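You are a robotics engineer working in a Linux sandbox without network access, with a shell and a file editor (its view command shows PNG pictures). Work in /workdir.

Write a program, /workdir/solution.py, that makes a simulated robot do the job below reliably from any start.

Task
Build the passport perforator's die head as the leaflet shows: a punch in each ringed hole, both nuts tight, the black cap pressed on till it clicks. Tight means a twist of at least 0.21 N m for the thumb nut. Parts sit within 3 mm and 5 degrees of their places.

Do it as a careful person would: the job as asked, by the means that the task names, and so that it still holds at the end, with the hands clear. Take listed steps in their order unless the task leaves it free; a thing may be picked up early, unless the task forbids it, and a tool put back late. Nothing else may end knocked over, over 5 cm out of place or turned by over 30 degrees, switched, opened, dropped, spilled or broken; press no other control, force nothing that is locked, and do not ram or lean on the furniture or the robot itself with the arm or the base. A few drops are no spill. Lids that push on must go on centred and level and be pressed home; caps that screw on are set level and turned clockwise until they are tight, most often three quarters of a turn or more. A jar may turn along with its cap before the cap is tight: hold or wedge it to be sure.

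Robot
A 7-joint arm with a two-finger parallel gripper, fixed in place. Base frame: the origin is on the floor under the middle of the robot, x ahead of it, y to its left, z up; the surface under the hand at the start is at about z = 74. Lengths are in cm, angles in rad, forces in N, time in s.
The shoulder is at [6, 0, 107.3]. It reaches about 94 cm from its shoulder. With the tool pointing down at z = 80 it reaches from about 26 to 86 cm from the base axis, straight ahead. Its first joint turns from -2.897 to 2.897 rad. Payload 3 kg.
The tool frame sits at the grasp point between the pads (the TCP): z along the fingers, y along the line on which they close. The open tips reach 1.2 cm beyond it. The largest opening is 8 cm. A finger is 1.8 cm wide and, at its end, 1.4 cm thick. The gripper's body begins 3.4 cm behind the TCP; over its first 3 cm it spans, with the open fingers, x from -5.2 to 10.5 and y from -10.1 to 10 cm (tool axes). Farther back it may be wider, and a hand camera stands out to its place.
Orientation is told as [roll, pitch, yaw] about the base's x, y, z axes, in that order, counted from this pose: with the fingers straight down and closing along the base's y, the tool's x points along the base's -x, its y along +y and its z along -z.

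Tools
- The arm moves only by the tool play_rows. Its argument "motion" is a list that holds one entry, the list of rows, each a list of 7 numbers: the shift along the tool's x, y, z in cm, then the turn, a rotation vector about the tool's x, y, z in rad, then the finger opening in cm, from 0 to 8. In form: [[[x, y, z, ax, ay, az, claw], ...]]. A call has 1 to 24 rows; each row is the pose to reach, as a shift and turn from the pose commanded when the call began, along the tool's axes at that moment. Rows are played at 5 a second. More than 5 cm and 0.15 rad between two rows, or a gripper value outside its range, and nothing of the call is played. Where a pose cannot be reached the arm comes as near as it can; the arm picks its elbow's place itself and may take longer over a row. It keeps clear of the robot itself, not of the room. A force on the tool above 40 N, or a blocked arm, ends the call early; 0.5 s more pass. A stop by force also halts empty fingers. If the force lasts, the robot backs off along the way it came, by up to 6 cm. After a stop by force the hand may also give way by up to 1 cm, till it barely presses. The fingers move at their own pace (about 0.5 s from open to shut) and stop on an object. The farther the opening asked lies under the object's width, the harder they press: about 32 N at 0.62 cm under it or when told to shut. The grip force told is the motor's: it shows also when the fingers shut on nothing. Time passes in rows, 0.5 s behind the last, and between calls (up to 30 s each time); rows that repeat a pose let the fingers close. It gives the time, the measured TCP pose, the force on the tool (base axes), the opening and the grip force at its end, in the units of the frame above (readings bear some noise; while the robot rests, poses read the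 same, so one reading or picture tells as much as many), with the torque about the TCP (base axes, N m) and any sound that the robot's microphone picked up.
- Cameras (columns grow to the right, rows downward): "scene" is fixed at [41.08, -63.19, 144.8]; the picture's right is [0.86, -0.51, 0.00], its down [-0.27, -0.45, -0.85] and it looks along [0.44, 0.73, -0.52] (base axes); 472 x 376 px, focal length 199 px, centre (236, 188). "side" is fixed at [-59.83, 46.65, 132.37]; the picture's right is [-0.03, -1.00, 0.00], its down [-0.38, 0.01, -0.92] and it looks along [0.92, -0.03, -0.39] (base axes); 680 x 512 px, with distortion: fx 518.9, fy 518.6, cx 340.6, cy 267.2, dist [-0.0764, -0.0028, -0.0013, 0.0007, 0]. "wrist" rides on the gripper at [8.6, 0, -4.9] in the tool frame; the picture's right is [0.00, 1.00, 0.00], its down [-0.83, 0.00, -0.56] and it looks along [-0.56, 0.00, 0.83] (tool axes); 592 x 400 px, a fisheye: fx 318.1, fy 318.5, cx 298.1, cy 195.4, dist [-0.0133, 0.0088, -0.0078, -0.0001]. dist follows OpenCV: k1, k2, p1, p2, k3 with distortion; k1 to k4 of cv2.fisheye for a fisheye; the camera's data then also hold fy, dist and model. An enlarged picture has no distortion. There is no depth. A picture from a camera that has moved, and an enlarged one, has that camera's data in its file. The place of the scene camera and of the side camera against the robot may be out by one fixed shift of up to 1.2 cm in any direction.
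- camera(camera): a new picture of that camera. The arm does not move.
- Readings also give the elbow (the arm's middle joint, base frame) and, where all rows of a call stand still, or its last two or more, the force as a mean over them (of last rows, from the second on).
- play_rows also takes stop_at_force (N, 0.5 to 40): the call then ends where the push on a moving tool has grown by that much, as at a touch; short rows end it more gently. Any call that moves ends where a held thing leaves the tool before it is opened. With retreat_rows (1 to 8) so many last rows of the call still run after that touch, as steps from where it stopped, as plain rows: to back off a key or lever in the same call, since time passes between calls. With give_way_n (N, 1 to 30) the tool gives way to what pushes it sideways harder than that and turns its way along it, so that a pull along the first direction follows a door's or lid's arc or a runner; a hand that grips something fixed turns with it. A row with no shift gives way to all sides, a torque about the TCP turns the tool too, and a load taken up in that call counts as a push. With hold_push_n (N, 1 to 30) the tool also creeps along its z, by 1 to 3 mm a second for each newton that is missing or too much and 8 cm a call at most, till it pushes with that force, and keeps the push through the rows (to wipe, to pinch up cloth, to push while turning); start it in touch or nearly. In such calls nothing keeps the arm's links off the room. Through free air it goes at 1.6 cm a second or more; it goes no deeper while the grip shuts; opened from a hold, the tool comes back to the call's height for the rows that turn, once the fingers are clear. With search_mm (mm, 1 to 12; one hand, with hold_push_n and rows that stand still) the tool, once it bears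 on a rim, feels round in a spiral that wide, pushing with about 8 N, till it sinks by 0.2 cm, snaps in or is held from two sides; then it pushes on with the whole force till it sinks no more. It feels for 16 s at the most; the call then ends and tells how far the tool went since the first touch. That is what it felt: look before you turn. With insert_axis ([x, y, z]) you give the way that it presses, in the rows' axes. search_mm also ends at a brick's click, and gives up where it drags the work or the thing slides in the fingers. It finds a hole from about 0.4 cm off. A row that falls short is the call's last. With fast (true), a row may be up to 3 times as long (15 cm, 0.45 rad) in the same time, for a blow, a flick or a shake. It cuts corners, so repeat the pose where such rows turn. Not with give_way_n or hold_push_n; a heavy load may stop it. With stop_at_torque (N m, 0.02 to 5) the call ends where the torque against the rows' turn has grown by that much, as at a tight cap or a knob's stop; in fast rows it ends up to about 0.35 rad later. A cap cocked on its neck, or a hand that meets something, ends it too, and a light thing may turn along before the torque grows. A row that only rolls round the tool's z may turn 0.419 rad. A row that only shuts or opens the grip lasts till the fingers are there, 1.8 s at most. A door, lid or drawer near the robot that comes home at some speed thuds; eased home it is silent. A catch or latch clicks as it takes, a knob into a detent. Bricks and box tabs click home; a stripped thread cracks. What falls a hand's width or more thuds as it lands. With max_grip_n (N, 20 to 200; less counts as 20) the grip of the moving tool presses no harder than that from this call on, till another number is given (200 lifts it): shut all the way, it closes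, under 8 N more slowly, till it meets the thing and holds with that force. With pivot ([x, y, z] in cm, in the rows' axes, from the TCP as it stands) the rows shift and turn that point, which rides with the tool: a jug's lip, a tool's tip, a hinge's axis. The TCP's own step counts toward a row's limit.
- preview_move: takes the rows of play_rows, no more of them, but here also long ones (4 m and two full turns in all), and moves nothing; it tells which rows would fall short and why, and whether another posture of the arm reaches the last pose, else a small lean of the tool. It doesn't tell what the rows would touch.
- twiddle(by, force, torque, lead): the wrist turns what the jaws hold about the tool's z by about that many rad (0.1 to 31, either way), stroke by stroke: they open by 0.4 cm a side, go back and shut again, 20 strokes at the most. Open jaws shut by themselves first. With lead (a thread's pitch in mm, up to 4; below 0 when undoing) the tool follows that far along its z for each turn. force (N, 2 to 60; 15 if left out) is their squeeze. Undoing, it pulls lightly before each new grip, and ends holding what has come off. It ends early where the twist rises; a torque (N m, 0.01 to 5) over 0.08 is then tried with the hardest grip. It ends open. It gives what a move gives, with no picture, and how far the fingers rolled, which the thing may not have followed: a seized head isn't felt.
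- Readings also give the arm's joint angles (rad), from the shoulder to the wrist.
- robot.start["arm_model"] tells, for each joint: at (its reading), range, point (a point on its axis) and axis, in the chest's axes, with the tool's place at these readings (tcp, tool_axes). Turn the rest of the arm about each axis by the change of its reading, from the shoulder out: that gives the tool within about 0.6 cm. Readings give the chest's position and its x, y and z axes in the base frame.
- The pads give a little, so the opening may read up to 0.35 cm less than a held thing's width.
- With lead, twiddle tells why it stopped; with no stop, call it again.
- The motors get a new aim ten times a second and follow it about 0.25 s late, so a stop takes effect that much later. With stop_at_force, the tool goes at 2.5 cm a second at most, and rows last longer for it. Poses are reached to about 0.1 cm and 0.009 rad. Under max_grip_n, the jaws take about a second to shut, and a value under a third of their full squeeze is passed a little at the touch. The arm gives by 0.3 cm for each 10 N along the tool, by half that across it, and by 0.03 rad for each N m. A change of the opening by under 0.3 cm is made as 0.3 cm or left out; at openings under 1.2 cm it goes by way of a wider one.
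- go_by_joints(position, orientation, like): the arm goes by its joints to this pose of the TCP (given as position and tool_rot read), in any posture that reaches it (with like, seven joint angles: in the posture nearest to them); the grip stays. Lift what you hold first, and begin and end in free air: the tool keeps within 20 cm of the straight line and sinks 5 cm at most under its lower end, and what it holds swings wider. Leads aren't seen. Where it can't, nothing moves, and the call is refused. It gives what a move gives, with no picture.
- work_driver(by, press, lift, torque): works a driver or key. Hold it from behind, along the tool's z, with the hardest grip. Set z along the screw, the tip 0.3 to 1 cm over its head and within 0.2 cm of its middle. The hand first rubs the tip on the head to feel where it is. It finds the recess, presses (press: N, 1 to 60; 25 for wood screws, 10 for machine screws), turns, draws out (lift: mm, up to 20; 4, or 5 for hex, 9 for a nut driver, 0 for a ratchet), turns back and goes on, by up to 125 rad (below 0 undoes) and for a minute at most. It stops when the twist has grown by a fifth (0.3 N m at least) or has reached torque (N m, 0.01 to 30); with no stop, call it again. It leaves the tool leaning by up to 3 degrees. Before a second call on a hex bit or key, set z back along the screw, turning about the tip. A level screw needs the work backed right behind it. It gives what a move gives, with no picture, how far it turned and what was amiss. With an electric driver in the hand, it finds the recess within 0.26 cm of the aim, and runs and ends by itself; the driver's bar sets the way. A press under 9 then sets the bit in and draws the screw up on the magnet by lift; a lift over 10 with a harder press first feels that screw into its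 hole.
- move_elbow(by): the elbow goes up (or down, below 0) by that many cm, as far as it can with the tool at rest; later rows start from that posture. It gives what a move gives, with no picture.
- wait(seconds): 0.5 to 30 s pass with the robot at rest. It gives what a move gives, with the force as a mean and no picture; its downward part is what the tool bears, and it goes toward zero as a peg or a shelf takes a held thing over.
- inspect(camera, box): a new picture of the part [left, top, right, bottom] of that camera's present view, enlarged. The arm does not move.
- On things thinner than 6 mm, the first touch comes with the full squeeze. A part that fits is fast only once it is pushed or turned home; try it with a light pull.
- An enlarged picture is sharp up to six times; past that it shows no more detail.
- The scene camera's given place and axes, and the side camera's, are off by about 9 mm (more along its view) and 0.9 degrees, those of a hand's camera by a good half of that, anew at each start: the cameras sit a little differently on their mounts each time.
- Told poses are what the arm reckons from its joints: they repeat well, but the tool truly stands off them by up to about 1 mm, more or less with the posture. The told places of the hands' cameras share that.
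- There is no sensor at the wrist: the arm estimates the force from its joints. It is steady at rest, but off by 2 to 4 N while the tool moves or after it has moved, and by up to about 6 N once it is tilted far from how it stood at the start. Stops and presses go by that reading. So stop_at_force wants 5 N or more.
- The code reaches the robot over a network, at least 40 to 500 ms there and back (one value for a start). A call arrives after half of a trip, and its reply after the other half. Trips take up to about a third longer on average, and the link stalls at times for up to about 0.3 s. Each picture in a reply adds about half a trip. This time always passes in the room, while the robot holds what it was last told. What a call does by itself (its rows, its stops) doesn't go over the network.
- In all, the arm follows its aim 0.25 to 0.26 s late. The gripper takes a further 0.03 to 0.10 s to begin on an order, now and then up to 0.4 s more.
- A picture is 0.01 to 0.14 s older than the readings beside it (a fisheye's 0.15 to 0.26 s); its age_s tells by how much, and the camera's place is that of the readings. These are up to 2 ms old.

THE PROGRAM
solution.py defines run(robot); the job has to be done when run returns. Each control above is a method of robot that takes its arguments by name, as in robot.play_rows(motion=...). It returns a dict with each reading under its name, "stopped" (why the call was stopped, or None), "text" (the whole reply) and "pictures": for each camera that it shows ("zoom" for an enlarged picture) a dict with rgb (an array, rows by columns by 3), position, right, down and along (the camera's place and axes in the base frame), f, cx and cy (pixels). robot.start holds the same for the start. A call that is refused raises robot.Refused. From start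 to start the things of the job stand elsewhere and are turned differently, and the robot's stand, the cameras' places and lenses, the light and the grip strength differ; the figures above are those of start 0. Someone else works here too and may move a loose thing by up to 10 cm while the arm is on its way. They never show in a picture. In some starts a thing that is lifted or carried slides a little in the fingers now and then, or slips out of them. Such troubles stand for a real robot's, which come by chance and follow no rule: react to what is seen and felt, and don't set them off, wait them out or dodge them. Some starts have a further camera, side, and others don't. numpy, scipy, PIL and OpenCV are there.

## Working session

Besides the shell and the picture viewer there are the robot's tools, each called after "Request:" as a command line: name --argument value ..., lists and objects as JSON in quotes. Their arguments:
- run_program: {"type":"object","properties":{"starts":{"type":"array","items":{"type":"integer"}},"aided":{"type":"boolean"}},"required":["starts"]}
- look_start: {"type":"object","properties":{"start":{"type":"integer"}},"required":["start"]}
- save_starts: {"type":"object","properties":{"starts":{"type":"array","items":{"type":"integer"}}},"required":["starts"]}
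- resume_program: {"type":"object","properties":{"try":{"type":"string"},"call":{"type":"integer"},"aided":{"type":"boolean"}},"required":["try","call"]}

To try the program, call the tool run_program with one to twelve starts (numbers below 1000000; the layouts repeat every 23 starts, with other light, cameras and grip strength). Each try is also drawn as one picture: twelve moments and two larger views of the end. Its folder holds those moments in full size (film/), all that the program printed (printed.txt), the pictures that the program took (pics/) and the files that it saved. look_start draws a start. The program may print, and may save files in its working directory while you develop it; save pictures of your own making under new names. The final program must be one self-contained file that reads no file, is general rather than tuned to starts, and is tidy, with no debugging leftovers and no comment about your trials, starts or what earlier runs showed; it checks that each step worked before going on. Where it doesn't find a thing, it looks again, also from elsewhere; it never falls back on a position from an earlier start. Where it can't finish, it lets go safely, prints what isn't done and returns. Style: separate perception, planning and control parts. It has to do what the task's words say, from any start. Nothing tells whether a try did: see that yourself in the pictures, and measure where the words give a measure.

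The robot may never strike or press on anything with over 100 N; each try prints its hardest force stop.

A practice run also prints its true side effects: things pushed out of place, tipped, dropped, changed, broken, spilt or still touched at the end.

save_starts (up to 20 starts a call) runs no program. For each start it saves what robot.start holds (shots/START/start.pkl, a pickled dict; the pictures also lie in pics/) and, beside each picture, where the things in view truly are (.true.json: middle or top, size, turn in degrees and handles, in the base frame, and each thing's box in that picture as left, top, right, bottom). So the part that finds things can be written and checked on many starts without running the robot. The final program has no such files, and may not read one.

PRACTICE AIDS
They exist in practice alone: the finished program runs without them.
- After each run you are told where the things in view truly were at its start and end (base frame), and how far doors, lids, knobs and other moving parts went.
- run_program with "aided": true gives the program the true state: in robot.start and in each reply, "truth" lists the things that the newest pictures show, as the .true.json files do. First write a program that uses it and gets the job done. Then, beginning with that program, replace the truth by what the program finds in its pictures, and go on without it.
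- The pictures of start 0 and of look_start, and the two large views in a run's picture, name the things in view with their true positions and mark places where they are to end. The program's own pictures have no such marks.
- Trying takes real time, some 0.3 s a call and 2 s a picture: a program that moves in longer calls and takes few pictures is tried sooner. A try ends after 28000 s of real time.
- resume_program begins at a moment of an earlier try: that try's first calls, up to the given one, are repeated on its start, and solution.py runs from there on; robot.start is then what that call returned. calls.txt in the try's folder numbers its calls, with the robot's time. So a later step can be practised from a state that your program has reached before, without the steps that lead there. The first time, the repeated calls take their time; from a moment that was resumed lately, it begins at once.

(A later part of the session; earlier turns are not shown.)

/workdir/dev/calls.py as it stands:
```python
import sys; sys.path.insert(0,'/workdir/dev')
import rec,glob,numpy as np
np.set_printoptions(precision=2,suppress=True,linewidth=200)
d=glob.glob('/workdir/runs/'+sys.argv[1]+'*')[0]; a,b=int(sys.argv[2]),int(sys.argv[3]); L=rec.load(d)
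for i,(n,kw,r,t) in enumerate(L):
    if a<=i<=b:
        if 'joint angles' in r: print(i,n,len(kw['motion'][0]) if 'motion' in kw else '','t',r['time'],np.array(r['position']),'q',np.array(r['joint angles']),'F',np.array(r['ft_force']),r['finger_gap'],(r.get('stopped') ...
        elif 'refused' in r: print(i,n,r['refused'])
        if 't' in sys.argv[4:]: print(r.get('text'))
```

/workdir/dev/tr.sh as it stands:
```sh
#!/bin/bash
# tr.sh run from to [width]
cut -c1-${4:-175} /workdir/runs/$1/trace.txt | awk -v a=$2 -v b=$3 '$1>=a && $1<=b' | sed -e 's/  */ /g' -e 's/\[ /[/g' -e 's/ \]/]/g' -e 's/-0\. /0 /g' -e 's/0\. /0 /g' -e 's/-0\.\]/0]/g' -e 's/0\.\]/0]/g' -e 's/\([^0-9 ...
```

```bash
cd /workdir && dev/tr.sh 039_start1 135 175 200 | grep -v "chk"; echo ......; dev/tr.sh 039_start1 240 400 200 | grep -v "chk\|went\|swung\|  *load\|fit stack" | head -90
```

```text
 135 303.4 > confirm punch[-4.2 1.8 -1.8] punch@[28.83 42.78 78.05]
 136 303.4 fit stack .69 d [.01 0 .07] [0 0 0] err [0 -.02 .07]
 136 303.4 stack die shoe [24.6 44.39 74.07] .034 err [0 -.02 .07]
 136 303.4 fit punch .38 d [-.04 .01 .03] [0 0 0] err [.01 -.06 .09]
 136 303.4 > fill punch[-2.1 0 -1.8]
 136 303.4 > pick punch@[33.46 64.64 74.] .
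 137 307.6 went [33.52 64.64 83.8]/[1.57 -.01 0] e [.06 0 .1] q [-.04 1.57 .04 -.42]
 138 307.6 fit punch .79 d [-.02 .03 0] [0 0 0] err [.04 .07 0]
 138 307.6 > take punch@[33.44 64.67 74.] w1.3 [33.44 64.67 77.7]/[1.57 0 0]
 140 313.6 feel e [.04 -.02 0] 
 141 314.7 fingers .0 1.23
 142 316.2 > sight punch[-2.1 0 -1.8]
 143 320.7 went [26.63 44.41 85.24]/[.04 0 .01] e [-.05 0 -.05] q [-.32 2.44 .17 .98]
 145 320.7 load punch .72 d [-.01 .07 .04] [.01 -.01 0] err [.04 .06 .06]
 145 320.7 load punch .74 d [.06 .05 .02] [.02 -.02 0] err [.09 .06 .04]
 145 320.7 load punch .74 d [.11 .08 .02] [.02 -.03 0] err [.11 .06 .04]
 145 320.7 fit stack .88 d [-.03 .06 .09] [0 0 0] err [-.03 .05 .09]
 145 320.7 stack die shoe [24.57 44.45 74.09] .036 err [-.03 .05 .09]
 145 320.7 stack punch holder [24.56 44.44 79.] -3.106 err [-.04 .04 .1]
 145 320.7 = drop .90 [26.66 44.52 77.2]/[0 0 -1.54] grip [-.14 .08 3.7]/[1.57 .02 -.03]
 145 320.7 > insert punch[-2.1 0 -1.8] drop .90 [26.66 44.52 77.2]/[0 0 -1.54]
 150 327.6 lined [-.07 .01 0] [-.02 .02 -.01]
 151 329.3 feel e [.02 .1 1.77] stopped in row 5: the force on the tool changed by
 151 329.3 > wiggle .18
 153 335.5 feel e [-.02 -.02 1.65] stopped in row 3: the force on the tool changed by
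 153 335.5 > wiggle .18
 155 341.8 feel e [0 .01 1.52] stopped in row 3: the force on the tool changed by
 155 341.8 > wiggle .35
 157 348.0 feel e [.09 -.01 1.38] stopped in row 3: the force on the tool changed by
 157 348.0 MISHAP the punch doesn't go home
 157 348.0 > recover None
 158 349.3 > fill punch[-2.1 0 -1.8]
 158 349.3 > sight punch[-2.1 0 -1.8]
 159 351.2 went [26.59 44.47 85.32]/[.04 .02 -.02] e [-.04 -.04 .01] q [-.28 2.41 .16 .98]
 161 351.2 load punch .60 d [-.11 -.03 .33] [-.01 .08 0] err [.46 .03 -.16]
 161 351.2 load punch .61 d [-.12 -.11 .33] [-.04 .08 0] err [.46 .03 -.16]
 161 351.2 load punch .68 d [-.67 -.04 .43] [-.01 .22 0] err [.18 .03 -.1]
 161 351.2 fit stack .86 d [-.02 .08 .06] [0 0 .01] err [-.06 .13 .06]
 161 351.2 stack die shoe [24.55 44.53 74.06] .041 err [-.06 .13 .06]
 161 351.2 stack punch holder [24.54 44.53 78.96] -3.100 err [.03 .03 .06]
 162 354.5 went [26.52 44.64 84.88]/[.04 -.19 0] e [-.01 .03 -.02] q [-.43 2.48 -.2 1.33]
 164 354.5 load punch .63 d [-.1 -.02 0] [-.01 .03 0] err [.17 .04 -.06]
 164 354.5 load punch .65 d [-.08 0 -.01] [0 .03 0] err [.18 .04 -.06]
 164 354.5 load punch .62 d [-.15 -.02 0] [-.01 .04 0] err [.14 .04 -.05]
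 164 354.5 fit stack .87 d [-.05 0 .07] [0 0 0] err [-.1 .13 .07]
 164 354.5 stack die shoe [24.5 44.54 74.07] .043 err [-.1 .13 .07]
 164 354.5 stack punch holder [24.5 44.53 78.97] -3.099 err [0 .03 .07]
 164 354.5 = drop 1.35 [26.6 44.62 77.18]/[0 0 -1.53] grip [.62 -.02 3.28]/[1.57 -.01 .22]
 164 354.5 > insert punch[-2.1 0 -1.8] drop 1.35 [26.6 44.62 77.18]/[0 0 -1.53]
 167 359.2 lined [0 .03 .31] [-.05 .03 0]
 168 360.9 feel e [-.03 -.04 1.37] stopped in row 5: the force on the tool changed by
 168 360.9 > wiggle .18
 170 368.1 feel e [.08 -.02 0] 
 170 368.1 > release 4.00
 171 369.2 fingers 2.3 2.3
 172 370.5 > confirm punch[-2.1 0 -1.8] punch@[26.64 44.55 78.53]
 173 370.5 fit stack .79 d [.05 .01 .06] [0 0 0] err [-.04 .14 .06]
 173 370.5 stack die shoe [24.55 44.55 74.06] .040 err [-.04 .14 .06]
 173 370.5 fit punch .41 d [-.01 -.01 -.06] [0 0 0] err [.04 .02 0]
 173 370.5 > fill punch[0 -1.8 -1.8]
 173 370.5 > pick punch@[64.36 34.84 74.] .
 174 376.2 went [64.37 34.87 83.68]/[-.53 0 -.01] e [.01 .03 -.02] q [-.4 1.66 .37 .85]
 175 376.2 fit punch .79 d [-.06 -.06 0] [0 0 0] err [.1 -.02 0]
 175 376.2 > take punch@[64.3 34.78 74.] w1.3 [64.3 34.78 77.7]/[-.52 0 0]
......
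 240 499.7 > confirm punch[4.2 -1.8 -1.8] punch@[20.31 46.11 78.06]
 241 499.7 stack die shoe [24.61 44.47 74.06] .037 err [.01 .07 .06]
 241 499.7 fit punch .47 d [0 -.02 -.01] [0 0 0] err [.06 .09 .06]
 241 499.7 > fill punch[4.2 1.8 -1.8]
 241 499.7 > pick punch@[33.78 24.03 74.] .
 243 506.0 fit punch .71 d [.01 .01 0] [0 0 0] err [.09 .05 0]
 243 506.0 > take punch@[33.79 24.05 74.] w1.3 [33.79 24.05 77.7]/[2.36 0 0]
 245 513.4 feel e [-.03 .03 -.03] 
 246 514.5 fingers .0 1.2
 247 516.0 > sight punch[4.2 1.8 -1.8]
 250 519.2 stack die shoe [24.6 44.49 74.08] .038 err [.01 .09 .08]
 250 519.2 stack punch holder [24.62 44.49 78.99] -3.104 err [.02 -.01 .09]
 250 519.2 = drop .75 [20.49 42.54 77.19]/[0 0 .91] grip [-.01 .02 3.67]/[2.36 0 .01]
 250 519.2 > insert punch[4.2 1.8 -1.8] drop .75 [20.49 42.54 77.19]/[0 0 .91]
 254 525.2 lined [.03 .02 .09] [0 -.01 -.01]
 255 528.3 feel e [-.01 .04 .05] 
 255 528.3 > release 4.00
 256 529.4 fingers 2.3 2.3
 257 530.8 > confirm punch[4.2 1.8 -1.8] punch@[20.49 42.59 77.99]
 258 530.8 stack die shoe [24.62 44.48 74.06] .038 err [.02 .08 .06]
 258 530.8 fit punch .45 d [-.01 -.01 -.01] [0 0 0] err [-.02 -.09 .05]
 258 530.8 EMPTY SEAT
 258 530.8 MISHAP a part has left its seat
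 258 530.8 > recover [24.62 44.48 79.46]
 259 532.6 > look_round [24.62 44.48 79.46]
 267 549.6 stack die shoe [24.69 44.51 74.] .045 err [.09 0 0]
 267 549.6 revised: gone | new punch@[23.18 44.57 80.2]T1.45 err [.01 .09 .03] | missing []
 267 549.6 > fill punch[4.2 1.8 -1.8]
 267 549.6 > pick punch@[23.18 44.57 80.2]T1.45 .
 267 549.6 > pick punch@[23.18 44.57 80.2]T1.45 .
 270 568.7 fit punch .60 d [0 -.02 0] [0 0 -.01] err [.01 .09 .03]
 270 568.7 > take punch@[23.19 44.55 80.2]T1.45 w2.9 [20.74 44.27 81.4]/[1. 0 0]
 272 577.2 feel e [0 .02 .03] 
 273 578.4 fingers .0 1.18
 274 579.9 > sight punch[2.1 0 -1.8]
 274 579.9 = None grip [-1.54 -1.92 1.22]/[-1.62 .55 -.49]
 274 579.9 > set_aside .
 277 591.5 feel e [0 0 .02] 
 277 591.5 > release 6.00
 278 592.6 fingers 2.58 2.58
 279 594.1 > pick punch@[23.74 53.23 74.3]T1.45 .
 284 607.7 fit punch -.03 d [.02 -.05 0] [0 0 .02] err [-.78 .29 .03]
 284 607.7 MISHAP things have moved round the punch
 284 607.7 > recover [24.33 55.02 74.53]
 285 609.5 > look_round [24.33 55.02 74.53]
 294 627.5 stack die shoe [24.7 44.49 74.] .038 err [.1 .01 0]
 294 627.5 fit plate rest .78 d [-.05 -.05 0] [0 0 0] err 
 294 627.5 fit punch -.01 d [.09 .07 0] [0 0 .04] err [-.75 .42 .03]
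 294 627.5 revised: gone punch@[23.74 53.23 74.3]T1.45 | new punch@[26.18 53.14 74.3]T1.45 err [.06 .03 .03] | missing []
 294 627.5 > fill punch[4.2 1.8 -1.8]
 294 627.5 > pick punch@[26.18 53.14 74.3]T1.45 .
 298 645.8 fit punch .47 d [0 .03 0] [0 0 .01] err [.05 .05 .03]
 298 645.8 > take punch@[26.18 53.17 74.3]T1.45 w1.3 [24.15 56.27 75.75]/[2.15 .8 0]
 300 651.9 feel e [.07 0 0] 
 301 653.0 fingers .0 1.15
 302 654.5 > sight punch[2.1 0 -1.8]
 309 665.9 stack die shoe [24.72 44.52 74.03] .037 err [.13 .01 .03]
 309 665.9 stack punch holder [24.75 44.52 78.95] -3.102 err [.05 .02 .05]
 309 665.9 = drop 1.35 [22.65 44.44 77.16]/[0 0 -1.53] grip [1.36 .03 3.78]/[-1.57 0 -.61]
 309 665.9 > insert punch[2.1 0 -1.8] drop 1.35 [22.65 44.44 77.16]/[0 0 -1.53]
 312 671.0 lined [-.03 -.01 .24] [-.02 0 0]
 313 672.7 feel e [.02 .04 1.43] stopped in row 5: the force on the tool changed by
 313 672.7 > wiggle .18
 315 680.0 feel e [-.04 -.03 .04] 
 315 680.0 > release 4.00
 316 680.9 fingers 2.3 2.3
 317 682.2 > confirm punch[2.1 0 -1.8] punch@[22.6 44.43 78.55]
 318 682.2 stack die shoe [24.71 44.49 74.06] .040 err [.1 .09 .06]
 318 682.2 fit punch .50 d [.01 -.03 .01] [.01 .01 0] err [.02 .06 .07]
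 318 682.2 > fill backing plate[0 0 6.9]
 318 682.2 > pick backing plate@[3.26 70.82 75.44] .
 320 687.4 fit backing plate .81 d [-.02 -.07 -.02] [-.01 0 0] err [.04 .06 0]
 320 687.4 > take backing plate@[3.24 70.76 75.42] w5.6 [1.81 72.16 76.75]/[2.37 0 0]
 322 693.4 feel e [-.03 .03 -.01] 
 323 695.0 fingers .0 5.58
 324 696.5 > sight backing plate[0 0 6.9]
 326 701.3 stack die shoe [24.63 44.5 74.02] .046 err [.04 .1 .02]
 326 701.3 stack die shoe [24.66 44.49 74.01] .043 err [.06 .08 .01]
 328 706.0 stack die shoe [24.65 44.47 74.13] .043 err [.05 .08 .13]
 328 706.0 stack die shoe [24.66 44.46 74.14] .041 err [.06 .08 .14]
 328 706.0 = None grip [.08 .13 3.66]/[.03 -1.09 -.1]
 328 706.0 > set_aside .
 329 706.0 MISHAP there is no free spot for the backing plate
 329 706.0 > recover None
 330 709.3 > fill backing plate[0 0 6.9]
 330 709.3 > sight backing plate[0 0 6.9]
 330 709.3 = None grip [-.35 -.01 3.73]/[.01 1.84 -.02]
 330 709.3 > set_aside .
 331 709.3 MISHAP there is no free spot for the backing plate
 331 709.3 > recover None
```

```bash
cd /workdir && export OMP_NUM_THREADS=1 OPENBLAS_NUM_THREADS=1; dev/tr.sh 039_start1 318 345 200 | head -60; python dev/calls.py 039_start1 322 330 t | grep -E "play_rows|finger_force|wrist_torque|stopped"| cut -c1-200; cat dev/pic.py
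```

```text
 318 682.2 fit stack .61 d [-.04 -.04 .06] [0 0 0] err [.1 .09 .06]
 318 682.2 stack die shoe [24.71 44.49 74.06] .040 err [.1 .09 .06]
 318 682.2 fit punch .50 d [.01 -.03 .01] [.01 .01 0] err [.02 .06 .07]
 318 682.2 > fill backing plate[0 0 6.9]
 318 682.2 > pick backing plate@[3.26 70.82 75.44] .
 319 687.4 went [1.77 72.07 82.77]/[2.37 0 0] e [-.06 -.15 0] q [-.15 1.45 .14 -.82]
 320 687.4 fit backing plate .81 d [-.02 -.07 -.02] [-.01 0 0] err [.04 .06 0]
 320 687.4 > take backing plate@[3.24 70.76 75.42] w5.6 [1.81 72.16 76.75]/[2.37 0 0]
 322 693.4 feel e [-.03 .03 -.01] 
 323 695.0 fingers .0 5.58
 324 696.5 > sight backing plate[0 0 6.9]
 325 701.3 went [23.07 35.41 85.92]/[-3.1 0 0] e [.04 0 -.01] q [-.2 2.75 0 -2.07]
 326 701.3 load backing plate .15 d [.2 .02 -.16] [0 0 0] err [.21 .02 .86]
 326 701.3 load backing plate .18 d [.15 .16 -.4] [.02 .04 .02] err [.18 .14 .62]
 326 701.3 load backing plate .73 d [-.35 -.02 -1.02] [-.02 .44 0] err [-.01 0 -.07]
 326 701.3 fit stack .61 d [-.07 .01 .02] [0 0 .01] err [.04 .1 .02]
 326 701.3 stack die shoe [24.63 44.5 74.02] .046 err [.04 .1 .02]
 326 701.3 stack die shoe [24.66 44.49 74.01] .043 err [.06 .08 .01]
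 327 706.0 went [21.72 54.9 85.98]/[-3.1 .44 0] e [.01 .04 .01] q [-.19 2.18 -.69 -1.24]
 328 706.0 load backing plate .24 d [.12 -.07 -.4] [-.01 .09 -.01] err [.8 .06 2.]
 328 706.0 load backing plate .25 d [.22 -.15 -.36] [0 .08 -.02] err [.91 -.03 2.04]
 328 706.0 load backing plate .38 d [-.87 -.16 -1.93] [-.1 .65 -.04] err [.22 .03 .31]
 328 706.0 fit stack .55 d [-.01 -.02 .13] [0 0 0] err [.05 .08 .13]
 328 706.0 stack die shoe [24.65 44.47 74.13] .043 err [.05 .08 .13]
 328 706.0 stack die shoe [24.66 44.46 74.14] .041 err [.06 .08 .14]
 328 706.0 = None grip [.08 .13 3.66]/[.03 -1.09 -.1]
 328 706.0 > set_aside .
 329 706.0 load backing plate .42 d [-.28 0 -.24] [.01 .12 0] err [0 .11 0]
 329 706.0 load backing plate .46 d [-.29 .09 -.24] [.03 .13 .01] err [0 .11 0]
 329 706.0 load backing plate .72 d [-.36 -.01 -.23] [.02 .21 .06] err [-.04 .12 -.04]
 329 706.0 MISHAP there is no free spot for the backing plate
 329 706.0 > recover None
 330 709.3 > fill backing plate[0 0 6.9]
 330 709.3 > sight backing plate[0 0 6.9]
 330 709.3 = None grip [-.35 -.01 3.73]/[.01 1.84 -.02]
 330 709.3 > set_aside .
 331 709.3 load backing plate .72 d [-.01 -.01 .01] [0 0 0] err [-.02 .03 -.05]
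 331 709.3 load backing plate .72 d [-.01 -.02 .02] [.01 0 0] err [-.02 .04 -.04]
 331 709.3 load backing plate .72 d [-.01 -.01 .02] [0 0 0] err [-.02 .03 -.05]
 331 709.3 MISHAP there is no free spot for the backing plate
 331 709.3 > recover None
 332 711.0 > fill backing plate[0 0 6.9]
 332 711.0 > sight backing plate[0 0 6.9]
 332 711.0 = None grip [-.35 .01 3.71]/[0 1.84 0]
 332 711.0 > set_aside .
 333 711.0 load backing plate .72 d [0 -.01 0] [0 0 0] err [.01 .04 -.02]
 333 711.0 load backing plate .72 d [0 0 0] [0 0 0] err [.01 .04 -.02]
 333 711.0 load backing plate .72 d [0 -.01 0] [0 0 0] err [.01 .04 -.02]
 333 711.0 MISHAP there is no free spot for the backing plate
 333 711.0 > recover None
 334 712.7 > fill backing plate[0 0 6.9]
 334 712.7 > sight backing plate[0 0 6.9]
 334 712.7 = None grip [-.36 .01 3.71]/[0 1.84 0]
 334 712.7 > set_aside .
 335 712.7 load backing plate .72 d [0 -.01 0] [0 0 0] err [-.03 .07 -.03]
 335 712.7 load backing plate .72 d [0 0 0] [0 0 0] err [-.03 .07 -.03]
 335 712.7 load backing plate .72 d [0 -.01 0] [0 0 0] err [-.03 .07 -.03]
 335 712.7 MISHAP there is no free spot for the backing plate
 335 712.7 > recover None
 336 714.4 > fill backing plate[0 0 6.9]
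wrist_torque: [-0.28, 0.06, -0.13]
finger_force: 0.1
wrist_torque: [-0.27, 0.1, -0.17]
finger_force: 0.1
wrist_torque: [-0.19, -0.07, -0.22]
finger_force: 0.1
wrist_torque: [-0.29, 0.17, -0.18]
finger_force: 0.0
wrist_torque: [-0.31, 0.0, -0.01]
finger_force: 0.1
"pic.py run call[,call...] [scale]: montage of the pictures of those calls with the fits made on them -> tmp/a.png"
import sys; sys.path.insert(0,'/workdir/dev')
from lib import *
d=glob.glob('/workdir/runs/'+sys.argv[1]+'*')[0]; L=rec.load(d); calls=[int(c) for c in sys.argv[2].split(',')]; scale=float(sys.argv[3]) if len(sys.argv)>3 else 1
S={s.name:s for s in list(NAME.values())+[LEAFLET]}; F=[]
with open(d+'/fits.pkl','rb') as f:
    while True:
        try: F.append(pickle.load(f))
        except EOFError: break
st=rec.unpack(L[1][2]); m=Mount(toolpose(L[0][2]),st['pictures']['wrist']); ims=[]
for c in calls:
    last=[r for n,kw,r,t in L[:c] if 'position' in r][-1]; p=list(rec.unpack(L[c][2])['pictures'].values())[0]; v=View(p,toolpose(last),last['finger_gap'],m); T=[]
    for f in F:
        if c in f['views'] and f['shape'] in S and 'n' not in sys.argv[4:]: m.pose=Pose(*f['mount'][:2]); T.append(Thing(S[f['shape']],Pose(*f['pose'])))
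    ims.append(draw(v,T,scale))
mont(ims,'/workdir/tmp/a.png',2 if len(ims)>1 else 1,1,[str(c) for c in calls])
```

```bash
cd /workdir && cat src/20_parts.py
```

```text
# =====================================================================================
# The parts and the hand: solids for planning, edges for seeing
# =====================================================================================

TABLE = 74.0


def crossing(points, rays, axis, low, high):
    """Where rays enter and leave the layer between two values of one coordinate."""
    slope = np.where(abs(rays[:, axis]) < 1e-9, 1e-9, rays[:, axis])
    a, b = (low - points[:, axis]) / slope, (high - points[:, axis]) / slope
    return np.minimum(a, b), np.maximum(a, b)


class Box:
    """A solid with faces along the axes."""

    def __init__(self, xs, ys, zs):
        self.low, self.high = np.sort([xs, ys, zs], axis=1).T.astype(float)

    def grown(self, margin):
        return Box(*np.c_[self.low - margin, self.high + margin])

    def corners(self):
        return np.array(list(itertools.product(*zip(self.low, self.high))))

    def surface(self, spacing):
        ticks = [np.linspace(a, b, int((b - a) / spacing) + 2) for a, b in zip(self.low, self.high)]
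        grid = np.stack(np.meshgrid(*ticks), -1).reshape(-1, 3)
        return grid[((grid == self.low) | (grid == self.high)).any(1)]

    def distance(self, points):
        return np.linalg.norm(np.maximum(np.maximum(self.low - points, points - self.high), 0), axis=-1)

    def blocks(self, points, rays, margin):
        layers = np.array([crossing(points, rays, k, self.low[k] - margin, self.high[k] + margin) for k in range(3)])
        return np.maximum(layers[:, 0].max(0), 0) < np.minimum(layers[:, 1].min(0), 1)

    def silhouette(self, eye):
        return []


class Cylinder:
    """An upright solid cylinder."""

    def __init__(self, radius, bottom, top, x=0.0, y=0.0):
        self.radius, self.bottom, self.top, self.centre = radius, bottom, top, np.array([x, y])

    def grown(self, margin):
        return Cylinder(self.radius + margin, self.bottom - margin, self.top + margin, *self.centre)

    def surface(self, spacing):
        heights = np.linspace(self.bottom, self.top, int((self.top - self.bottom) / spacing) + 2)
        rings = [(self.radius, z) for z in heights]
        rings += [(r, z) for r in np.arange(0, self.radius, spacing) for z in (self.bottom, self.top)]
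        return np.vstack([circle(r, z, *self.centre, count=int(9 * r / spacing) + 2)[0] for r, z in rings])

    def distance(self, points):
        outward = np.linalg.norm(points[..., :2] - self.centre, axis=-1) - self.radius
        upward = np.maximum(self.bottom - points[..., 2], points[..., 2] - self.top)
        return np.hypot(np.maximum(outward, 0), np.maximum(upward, 0))

    def blocks(self, points, rays, margin):
        enter, leave = crossing(points, rays, 2, self.bottom - margin, self.top + margin)
        off, flat = points[:, :2] - self.centre, rays[:, :2]
        a, b = (flat * flat).sum(1) + 1e-12, (off * flat).sum(1)
        root = np.sqrt(np.maximum(b * b - a * ((off * off).sum(1) - (self.radius + margin) ** 2), 0))
        return np.maximum(np.maximum(enter, (-b - root) / a), 0) < np.minimum(np.minimum(leave, (root - b) / a), 1)

    def silhouette(self, eye):
        """The two lines in which the wall ends as seen from an eye, with fewer points if they are seen end-on."""
        off = eye[:2] - self.centre
        side = np.arccos(min(1, self.radius / (np.linalg.norm(off) + 1e-9)))
        spacing = max(0.16, 0.055 * abs(eye[2] - self.top) / (np.linalg.norm(off) + 1e-9))
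        lines = []
        for angle in np.arctan2(off[1], off[0]) + np.array([-side, side]):
            x, y = self.centre + self.radius * np.array([np.cos(angle), np.sin(angle)])
            lines.append(line((x, y, self.bottom), (x, y, self.top), spacing))
        return lines


def circle(radius, z, x=0.0, y=0.0, count=None):
    """Points on a level circle, and its direction at each."""
    angles = np.linspace(0, 2 * np.pi, count or int(8 + 24 * radius), endpoint=False)
    cos, sin = np.cos(angles), np.sin(angles)
    return np.c_[x + radius * cos, y + radius * sin, z + 0 * cos], np.c_[-sin, cos, 0 * cos]


def line(start, end, spacing=0.4):
    """Points on a line, and its direction at each."""
    start, span = np.array(start, float), np.subtract(end, start)
    count = int(np.linalg.norm(span) / spacing) + 1
    return start + span * (np.arange(count)[:, None] + 0.5) / count, np.tile(unit(span), (count, 1))


def rectangle(half_x, half_y, z, x=0.0, y=0.0):
    corners = [(x + i * half_x, y + j * half_y, z) for i, j in ((1, 1), (-1, 1), (-1, -1), (1, -1))]
    return [line(corners[k - 1], corners[k]) for k in range(4)]


def joined(curves):
    return np.vstack([points for points, _ in curves]), np.vstack([ways for _, ways in curves])


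class Shape:
    """A kind of thing, with its origin in the middle of its underside.

    `top` are the edges that show from above, `edges` the further ones; `paint` tells how well
    colours suit it, as a number from 0 to 1.
    """

    def __init__(self, name, solids, top=(), edges=(), paint=None, spacing=0.4, count=1):
        self.name, self.solids, self.paint, self.count = name, solids, paint, count
        self.top, self.edges = list(top), list(top) + list(edges)
        self.cloud = np.vstack([solid.surface(spacing) for solid in solids])
        self.core = np.vstack([solid.grown(-0.14).surface(spacing) for solid in solids])
        self.bounds = Box(*np.c_[self.cloud.min(0), self.cloud.max(0)])
        self.height = self.bounds.high[2]
        self.radius = np.linalg.norm(self.cloud[:, :2], axis=1).max()
        self.round = all(isinstance(solid, Cylinder) for solid in solids)

    def blocks(self, points, eye, margin):
        return np.any([solid.blocks(points, eye - points, margin) for solid in self.solids], axis=0)

    def outline(self, eye):
        """The edge points that show from an eye, and the edges' directions."""
        points, ways = joined(self.edges + [curve for solid in self.solids for curve in solid.silhouette(eye)])
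        seen = ~self.blocks(points, eye, -0.012)
        return points[seen], ways[seen]


@dataclass(eq=False)
class Thing:
    shape: Shape
    pose: Pose

    @property
    def middle(self):
        return self.pose(UP * self.shape.height / 2)

    def cloud(self):
        return self.pose(self.shape.cloud)

    def reached(self, points, depth):
        """Whether any of the points lies that deep in the thing."""
        local = self.pose.inverse()(points)
        return any(solid.grown(-depth).distance(local).min() == 0 for solid in self.shape.solids)

    def hides(self, points, eye, margin=-0.012):
        back = self.pose.inverse()
        return self.shape.blocks(back(points), back(eye), margin)


class Group:
    """Things that move as one, seen as one shape with the origin of the first."""

    name, paint, round = "stack", None, False

    def __init__(self, things):
        self.members = [Thing(thing.shape, things[0].pose.inverse() @ thing.pose) for thing in things]
        self.radius, self.height = things[0].shape.radius, things[0].shape.height

    def outline(self, eye):
        curves = [(member.pose, member.shape.outline(member.pose.inverse()(eye))) for member in self.members]
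        points, ways = joined([(pose(points), ways @ pose.R.T) for pose, (points, ways) in curves])
        seen = ~np.any([member.hides(points, eye) for member in self.members], axis=0)
        return points[seen], ways[seen]


def ramp(value, low, high):
    return np.clip((value - low) / (high - low), 0, 1)


def painted(*colour, hue=0.3, gloss=0.0):
    """Tells how well colours match this one, give or take some hue; a glossy one varies more in brightness."""
    def match(rgb):
        ratios = np.log((rgb + 8.0) / (np.array(colour, np.float32) + 8.0))
        return ramp(np.ptp(ratios, axis=-1), 2 * hue, hue) * ramp(abs(ratios.mean(-1)) - gloss, 0.8, 0.45)
    return match


TABLE_COLOUR = (200, 175, 135)
TABLE_PAINT = painted(*TABLE_COLOUR, hue=0.08, gloss=0.4)
POSTS = (-7.0, 7.0)
POST_TOP = 9.0
SHANK = 2.8
PLATE_LENGTH, PLATE_WIDTH = 16.6, 5.6
HOLES = [(2.1 * i, 1.8 * j) for i in range(-2, 3) for j in (-1, 0, 1)]
RINGED_HOLES = [(2.1 * i, 1.8 * j) for i in range(-2, 3) for j in (-1, 0, 1) if (i + j) % 2]


def plate(name, thickness, paint, top=(), edges=(), solids=()):
    half_x, half_y = PLATE_LENGTH / 2, PLATE_WIDTH / 2
    top = [*rectangle(half_x, half_y, thickness), *(circle(0.445, thickness, x) for x in POSTS), *top]
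    body = Box((-half_x, half_x), (-half_y, half_y), (0, thickness))
    return Shape(name, [body, *solids], top, [*rectangle(half_x, half_y, 0), *edges], paint)


SHOE = Shape("die shoe",
             [Box((-8.97, 8.97), (-3.97, 3.97), (0, 1.8)), *(Cylinder(0.39, 1.8, 8.85, x) for x in POSTS)],
             rectangle(8.97, 3.97, 1.8),
             [*rectangle(8.97, 3.97, 0),
              *(circle(r, z, x) for x in POSTS for r, z in ((0.39, 1.8), (0.39, 8.85), (0.3, POST_TOP)))],
             painted(119, 113, 105))
DIE_PLATE = plate("die plate", 0.6, painted(46, 53, 70, gloss=0.25),
                  *([circle(0.325, z, *hole) for hole in HOLES] for z in (0.6, 0)))
HOLDER = plate("punch holder", 1.0, painted(212, 156, 60),
               [circle(0.754 if hole in RINGED_HOLES else 0.325, 1.0, *hole) for hole in HOLES],
               [circle(r, 1.0, *hole) for hole in RINGED_HOLES for r in (0.325, 0.462)])
BACKING_PLATE = plate("backing plate", 0.6, painted(82, 152, 83),
                      edges=[circle(0.8, 0.6), circle(0.8, 1.55), circle(0.65, 1.7)], solids=[Cylinder(0.8, 0.6, 1.55)])
SPRING = Shape("spring", [Cylinder(1.0, 0, 2.5)], [circle(1.0, 2.5), circle(0.45, 2.5)],
               [circle(1.0, 0), circle(0.45, 0)], painted(186, 72, 58), count=2)
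PUNCH = Shape("punch", [Cylinder(0.3, 0, SHANK), Cylinder(0.64, SHANK, 3.8)], [circle(0.62, 3.8)],
              [circle(0.64, SHANK)], painted(165, 156, 144, hue=0.115, gloss=0.1), count=8)
EMPTY_HOLE = Shape("empty hole", [Box((-0.3, 0.3), (-0.3, 0.3), (-0.5, -0.1))], [circle(0.325, 0), circle(0.462, 0)])
NUT = Shape("thumb nut", [Cylinder(0.8, 0, 0.5), Cylinder(1.39, 0.5, 1.5)], [circle(1.39, 1.5), circle(0.425, 1.5)],
            [circle(1.39, 0.5), circle(0.8, 0), circle(0.425, 0)], painted(150, 108, 36, gloss=0.45), count=2)
CAP = Shape("cap", [Cylinder(1.4, 0, 1.6), Cylinder(0.6, 1.6, 1.9)], [circle(1.4, 1.6)], [circle(1.4, 0)],
            painted(73, 66, 60))

BLOCK = Shape("punch block", [Box((-7.2, 7.2), (-3.6, 3.6), (0, 2.4))],
              [*rectangle(7.2, 3.6, 2.4), *(circle(0.33, 2.4, x, y) for x in (-5.4, -1.8, 1.8, 5.4) for y in (-2, 2))],
              rectangle(7.2, 3.6, 0), painted(74, 68, 64), 0.6)
REST = Shape("plate rest",
             [*(Box((x - 0.6, x + 0.6), (-12.5, 12.5), (0, 1.4)) for x in (-6.2, 6.2)),
              *(Box((-5.6, 5.6), (y - 0.8, y + 0.8), (0, 0.6)) for y in (-10.5, 10.5))],
             [*rectangle(0.6, 12.5, 1.4, -6.2), *rectangle(0.6, 12.5, 1.4, 6.2),
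              *rectangle(5.6, 0.8, 0.6, 0, -10.5), *rectangle(5.6, 0.8, 0.6, 0, 10.5)])
LEAFLET_LEAN = np.radians(30)
LEAFLET = Shape("leaflet", [Box((-21, 21), (0, 0.4), (0.5, 30.5)), Box((-21, 21), (0.4, 17), (2, 11))], [],
                [line((-21, 0, 0.5), (21, 0, 0.5), 1), *(line((x, 0, 0.5), (x, 0, 24), 0.5) for x in (-21, 21))],
                spacing=1.2)

PLATES = (DIE_PLATE, HOLDER, BACKING_PLATE)
REVERSIBLE = (SPRING, DIE_PLATE)


def alike(pose, shape, turns=36):
    """The poses in which a part looks the same as in this one."""
    sides = [pose] + [pose @ Pose(shape.height * UP, turn((np.pi, 0, 0)))] * (shape in REVERSIBLE)
    yaws = np.linspace(0, 2 * np.pi, turns if shape.round else 2, endpoint=False)
    return [side @ Pose.level(0, 0, 0, yaw) for side in sides for yaw in yaws]


def turned_over(pose, shape):
    """The pose of a punch or nut that is the other way up, with its wide end in the same place."""
    return pose @ Pose((shape.solids[1].bottom + shape.solids[1].top) * UP, turn((np.pi, 0, 0)))


@dataclass(eq=False)
class Seat:
    """Where a part goes on its base.

    It begins to engage `entry` over that place, may drop home from `drop` over it, and is later
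    screwed down by `sink`.
    """
    shape: Shape
    base: Shape
    place: tuple
    entry: float
    drop: float
    sink: float = 0.0

    def pose(self, base):
        return base.pose @ Pose(self.place)

    def holds(self, thing, base):
        """Whether the thing sits in this seat of the base."""
        def close(pose):
            x, y, z = thing.pose.p - pose.p
            askew = thing.pose.angle(pose) > (0.15 if self.shape.round else 0.02)
            return np.hypot(x, y) < 0.3 and -0.45 - self.sink < z < 0.45 and not askew

        matching = thing.shape is self.shape and base.shape is self.base
        return matching and any(map(close, alike(self.pose(base), self.shape)))


SEATS = [Seat(DIE_PLATE, SHOE, (0, 0, 1.8), 7.2, 1.5),
         *(Seat(SPRING, SHOE, (x, 0, 2.4), 6.6, 2.4) for x in POSTS),
         Seat(HOLDER, SHOE, (0, 0, 4.9), 4.1, 0.6),
         *(Seat(PUNCH, HOLDER, (*hole, -1.8), SHANK, 1.5) for hole in RINGED_HOLES),
         Seat(BACKING_PLATE, SHOE, (0, 0, 6.9), 2.1, 0.0),
         *(Seat(NUT, SHOE, (x, 0, 8.25), 0.75, 0.0, 0.75) for x in POSTS),
         Seat(CAP, BACKING_PLATE, (0, 0, 0.7), 1.0, 0.0)]
NICHES = SEATS + [Seat(PUNCH, HOLDER, (*hole, -1.8), SHANK, 1.5) for hole in HOLES if hole not in RINGED_HOLES]

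CAMERA_PLACE = np.array([8.6, 0, -4.9])
CAMERA_AHEAD = np.array([-0.5625, 0, 0.8268])
CAMERA_SLANT = 0.597


def finger_boxes(gap):
    """The fingers in the tool's frame at an opening; the tips come first."""
    steps = [(0.9, 0.0, 1.45, -0.6, 1.2), (1.0, 0.3, 2.0, -1.4, -0.6), (1.1, 0.3, 2.8, -3.4, -1.4)]
    return [Box((-half, half), (side * (gap / 2 + inner), side * (gap / 2 + outer)), (top, bottom))
            for half, inner, outer, top, bottom in steps for side in (-1, 1)]


def finger_fronts(gap):
    """The edges that the finger tips turn to the camera, in the tool's frame."""
    ends = [((0.1, 0.93), (0.85, 0.93)), ((0.92, -0.4), (0.92, 0.85)), ((1.415, -0.4), (1.415, 0.7))]
    edges = [line(*((0.958, side * (gap / 2 + y), z) for y, z in pair), 0.12) for pair in ends for side in (-1, 1)]
    return Shape("fingers", finger_boxes(gap)[:2], edges)


HAND_BOXES = [Box((-2.1, 2.1), (-10.2, 10.2), (-7.4, -3.4)),    # The gripper's body, from the front to the back.
              Box((-3.3, 3.3), (-5.0, 5.0), (-7.4, -5.2)),
              Box((-3.3, 3.3), (-10.4, 10.4), (-10.6, -7.4)),
              Box((-5.25, -2.1), (-2.2, 2.2), (-10.6, -4.5)),   # Its plug.
              Box((8.6, 10.2), (-1.6, 1.6), (-5.7, -4.85)),     # The camera and its bracket.
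              Box((7.1, 11.0), (-1.6, 1.6), (-7.3, -5.6)),
              Box((3.0, 11.5), (-2.2, 2.2), (-12.0, -7.3)),
              Box((-5.5, 5.5), (-5.5, 5.5), (-27.0, -10.6))]    # The wrist.
```

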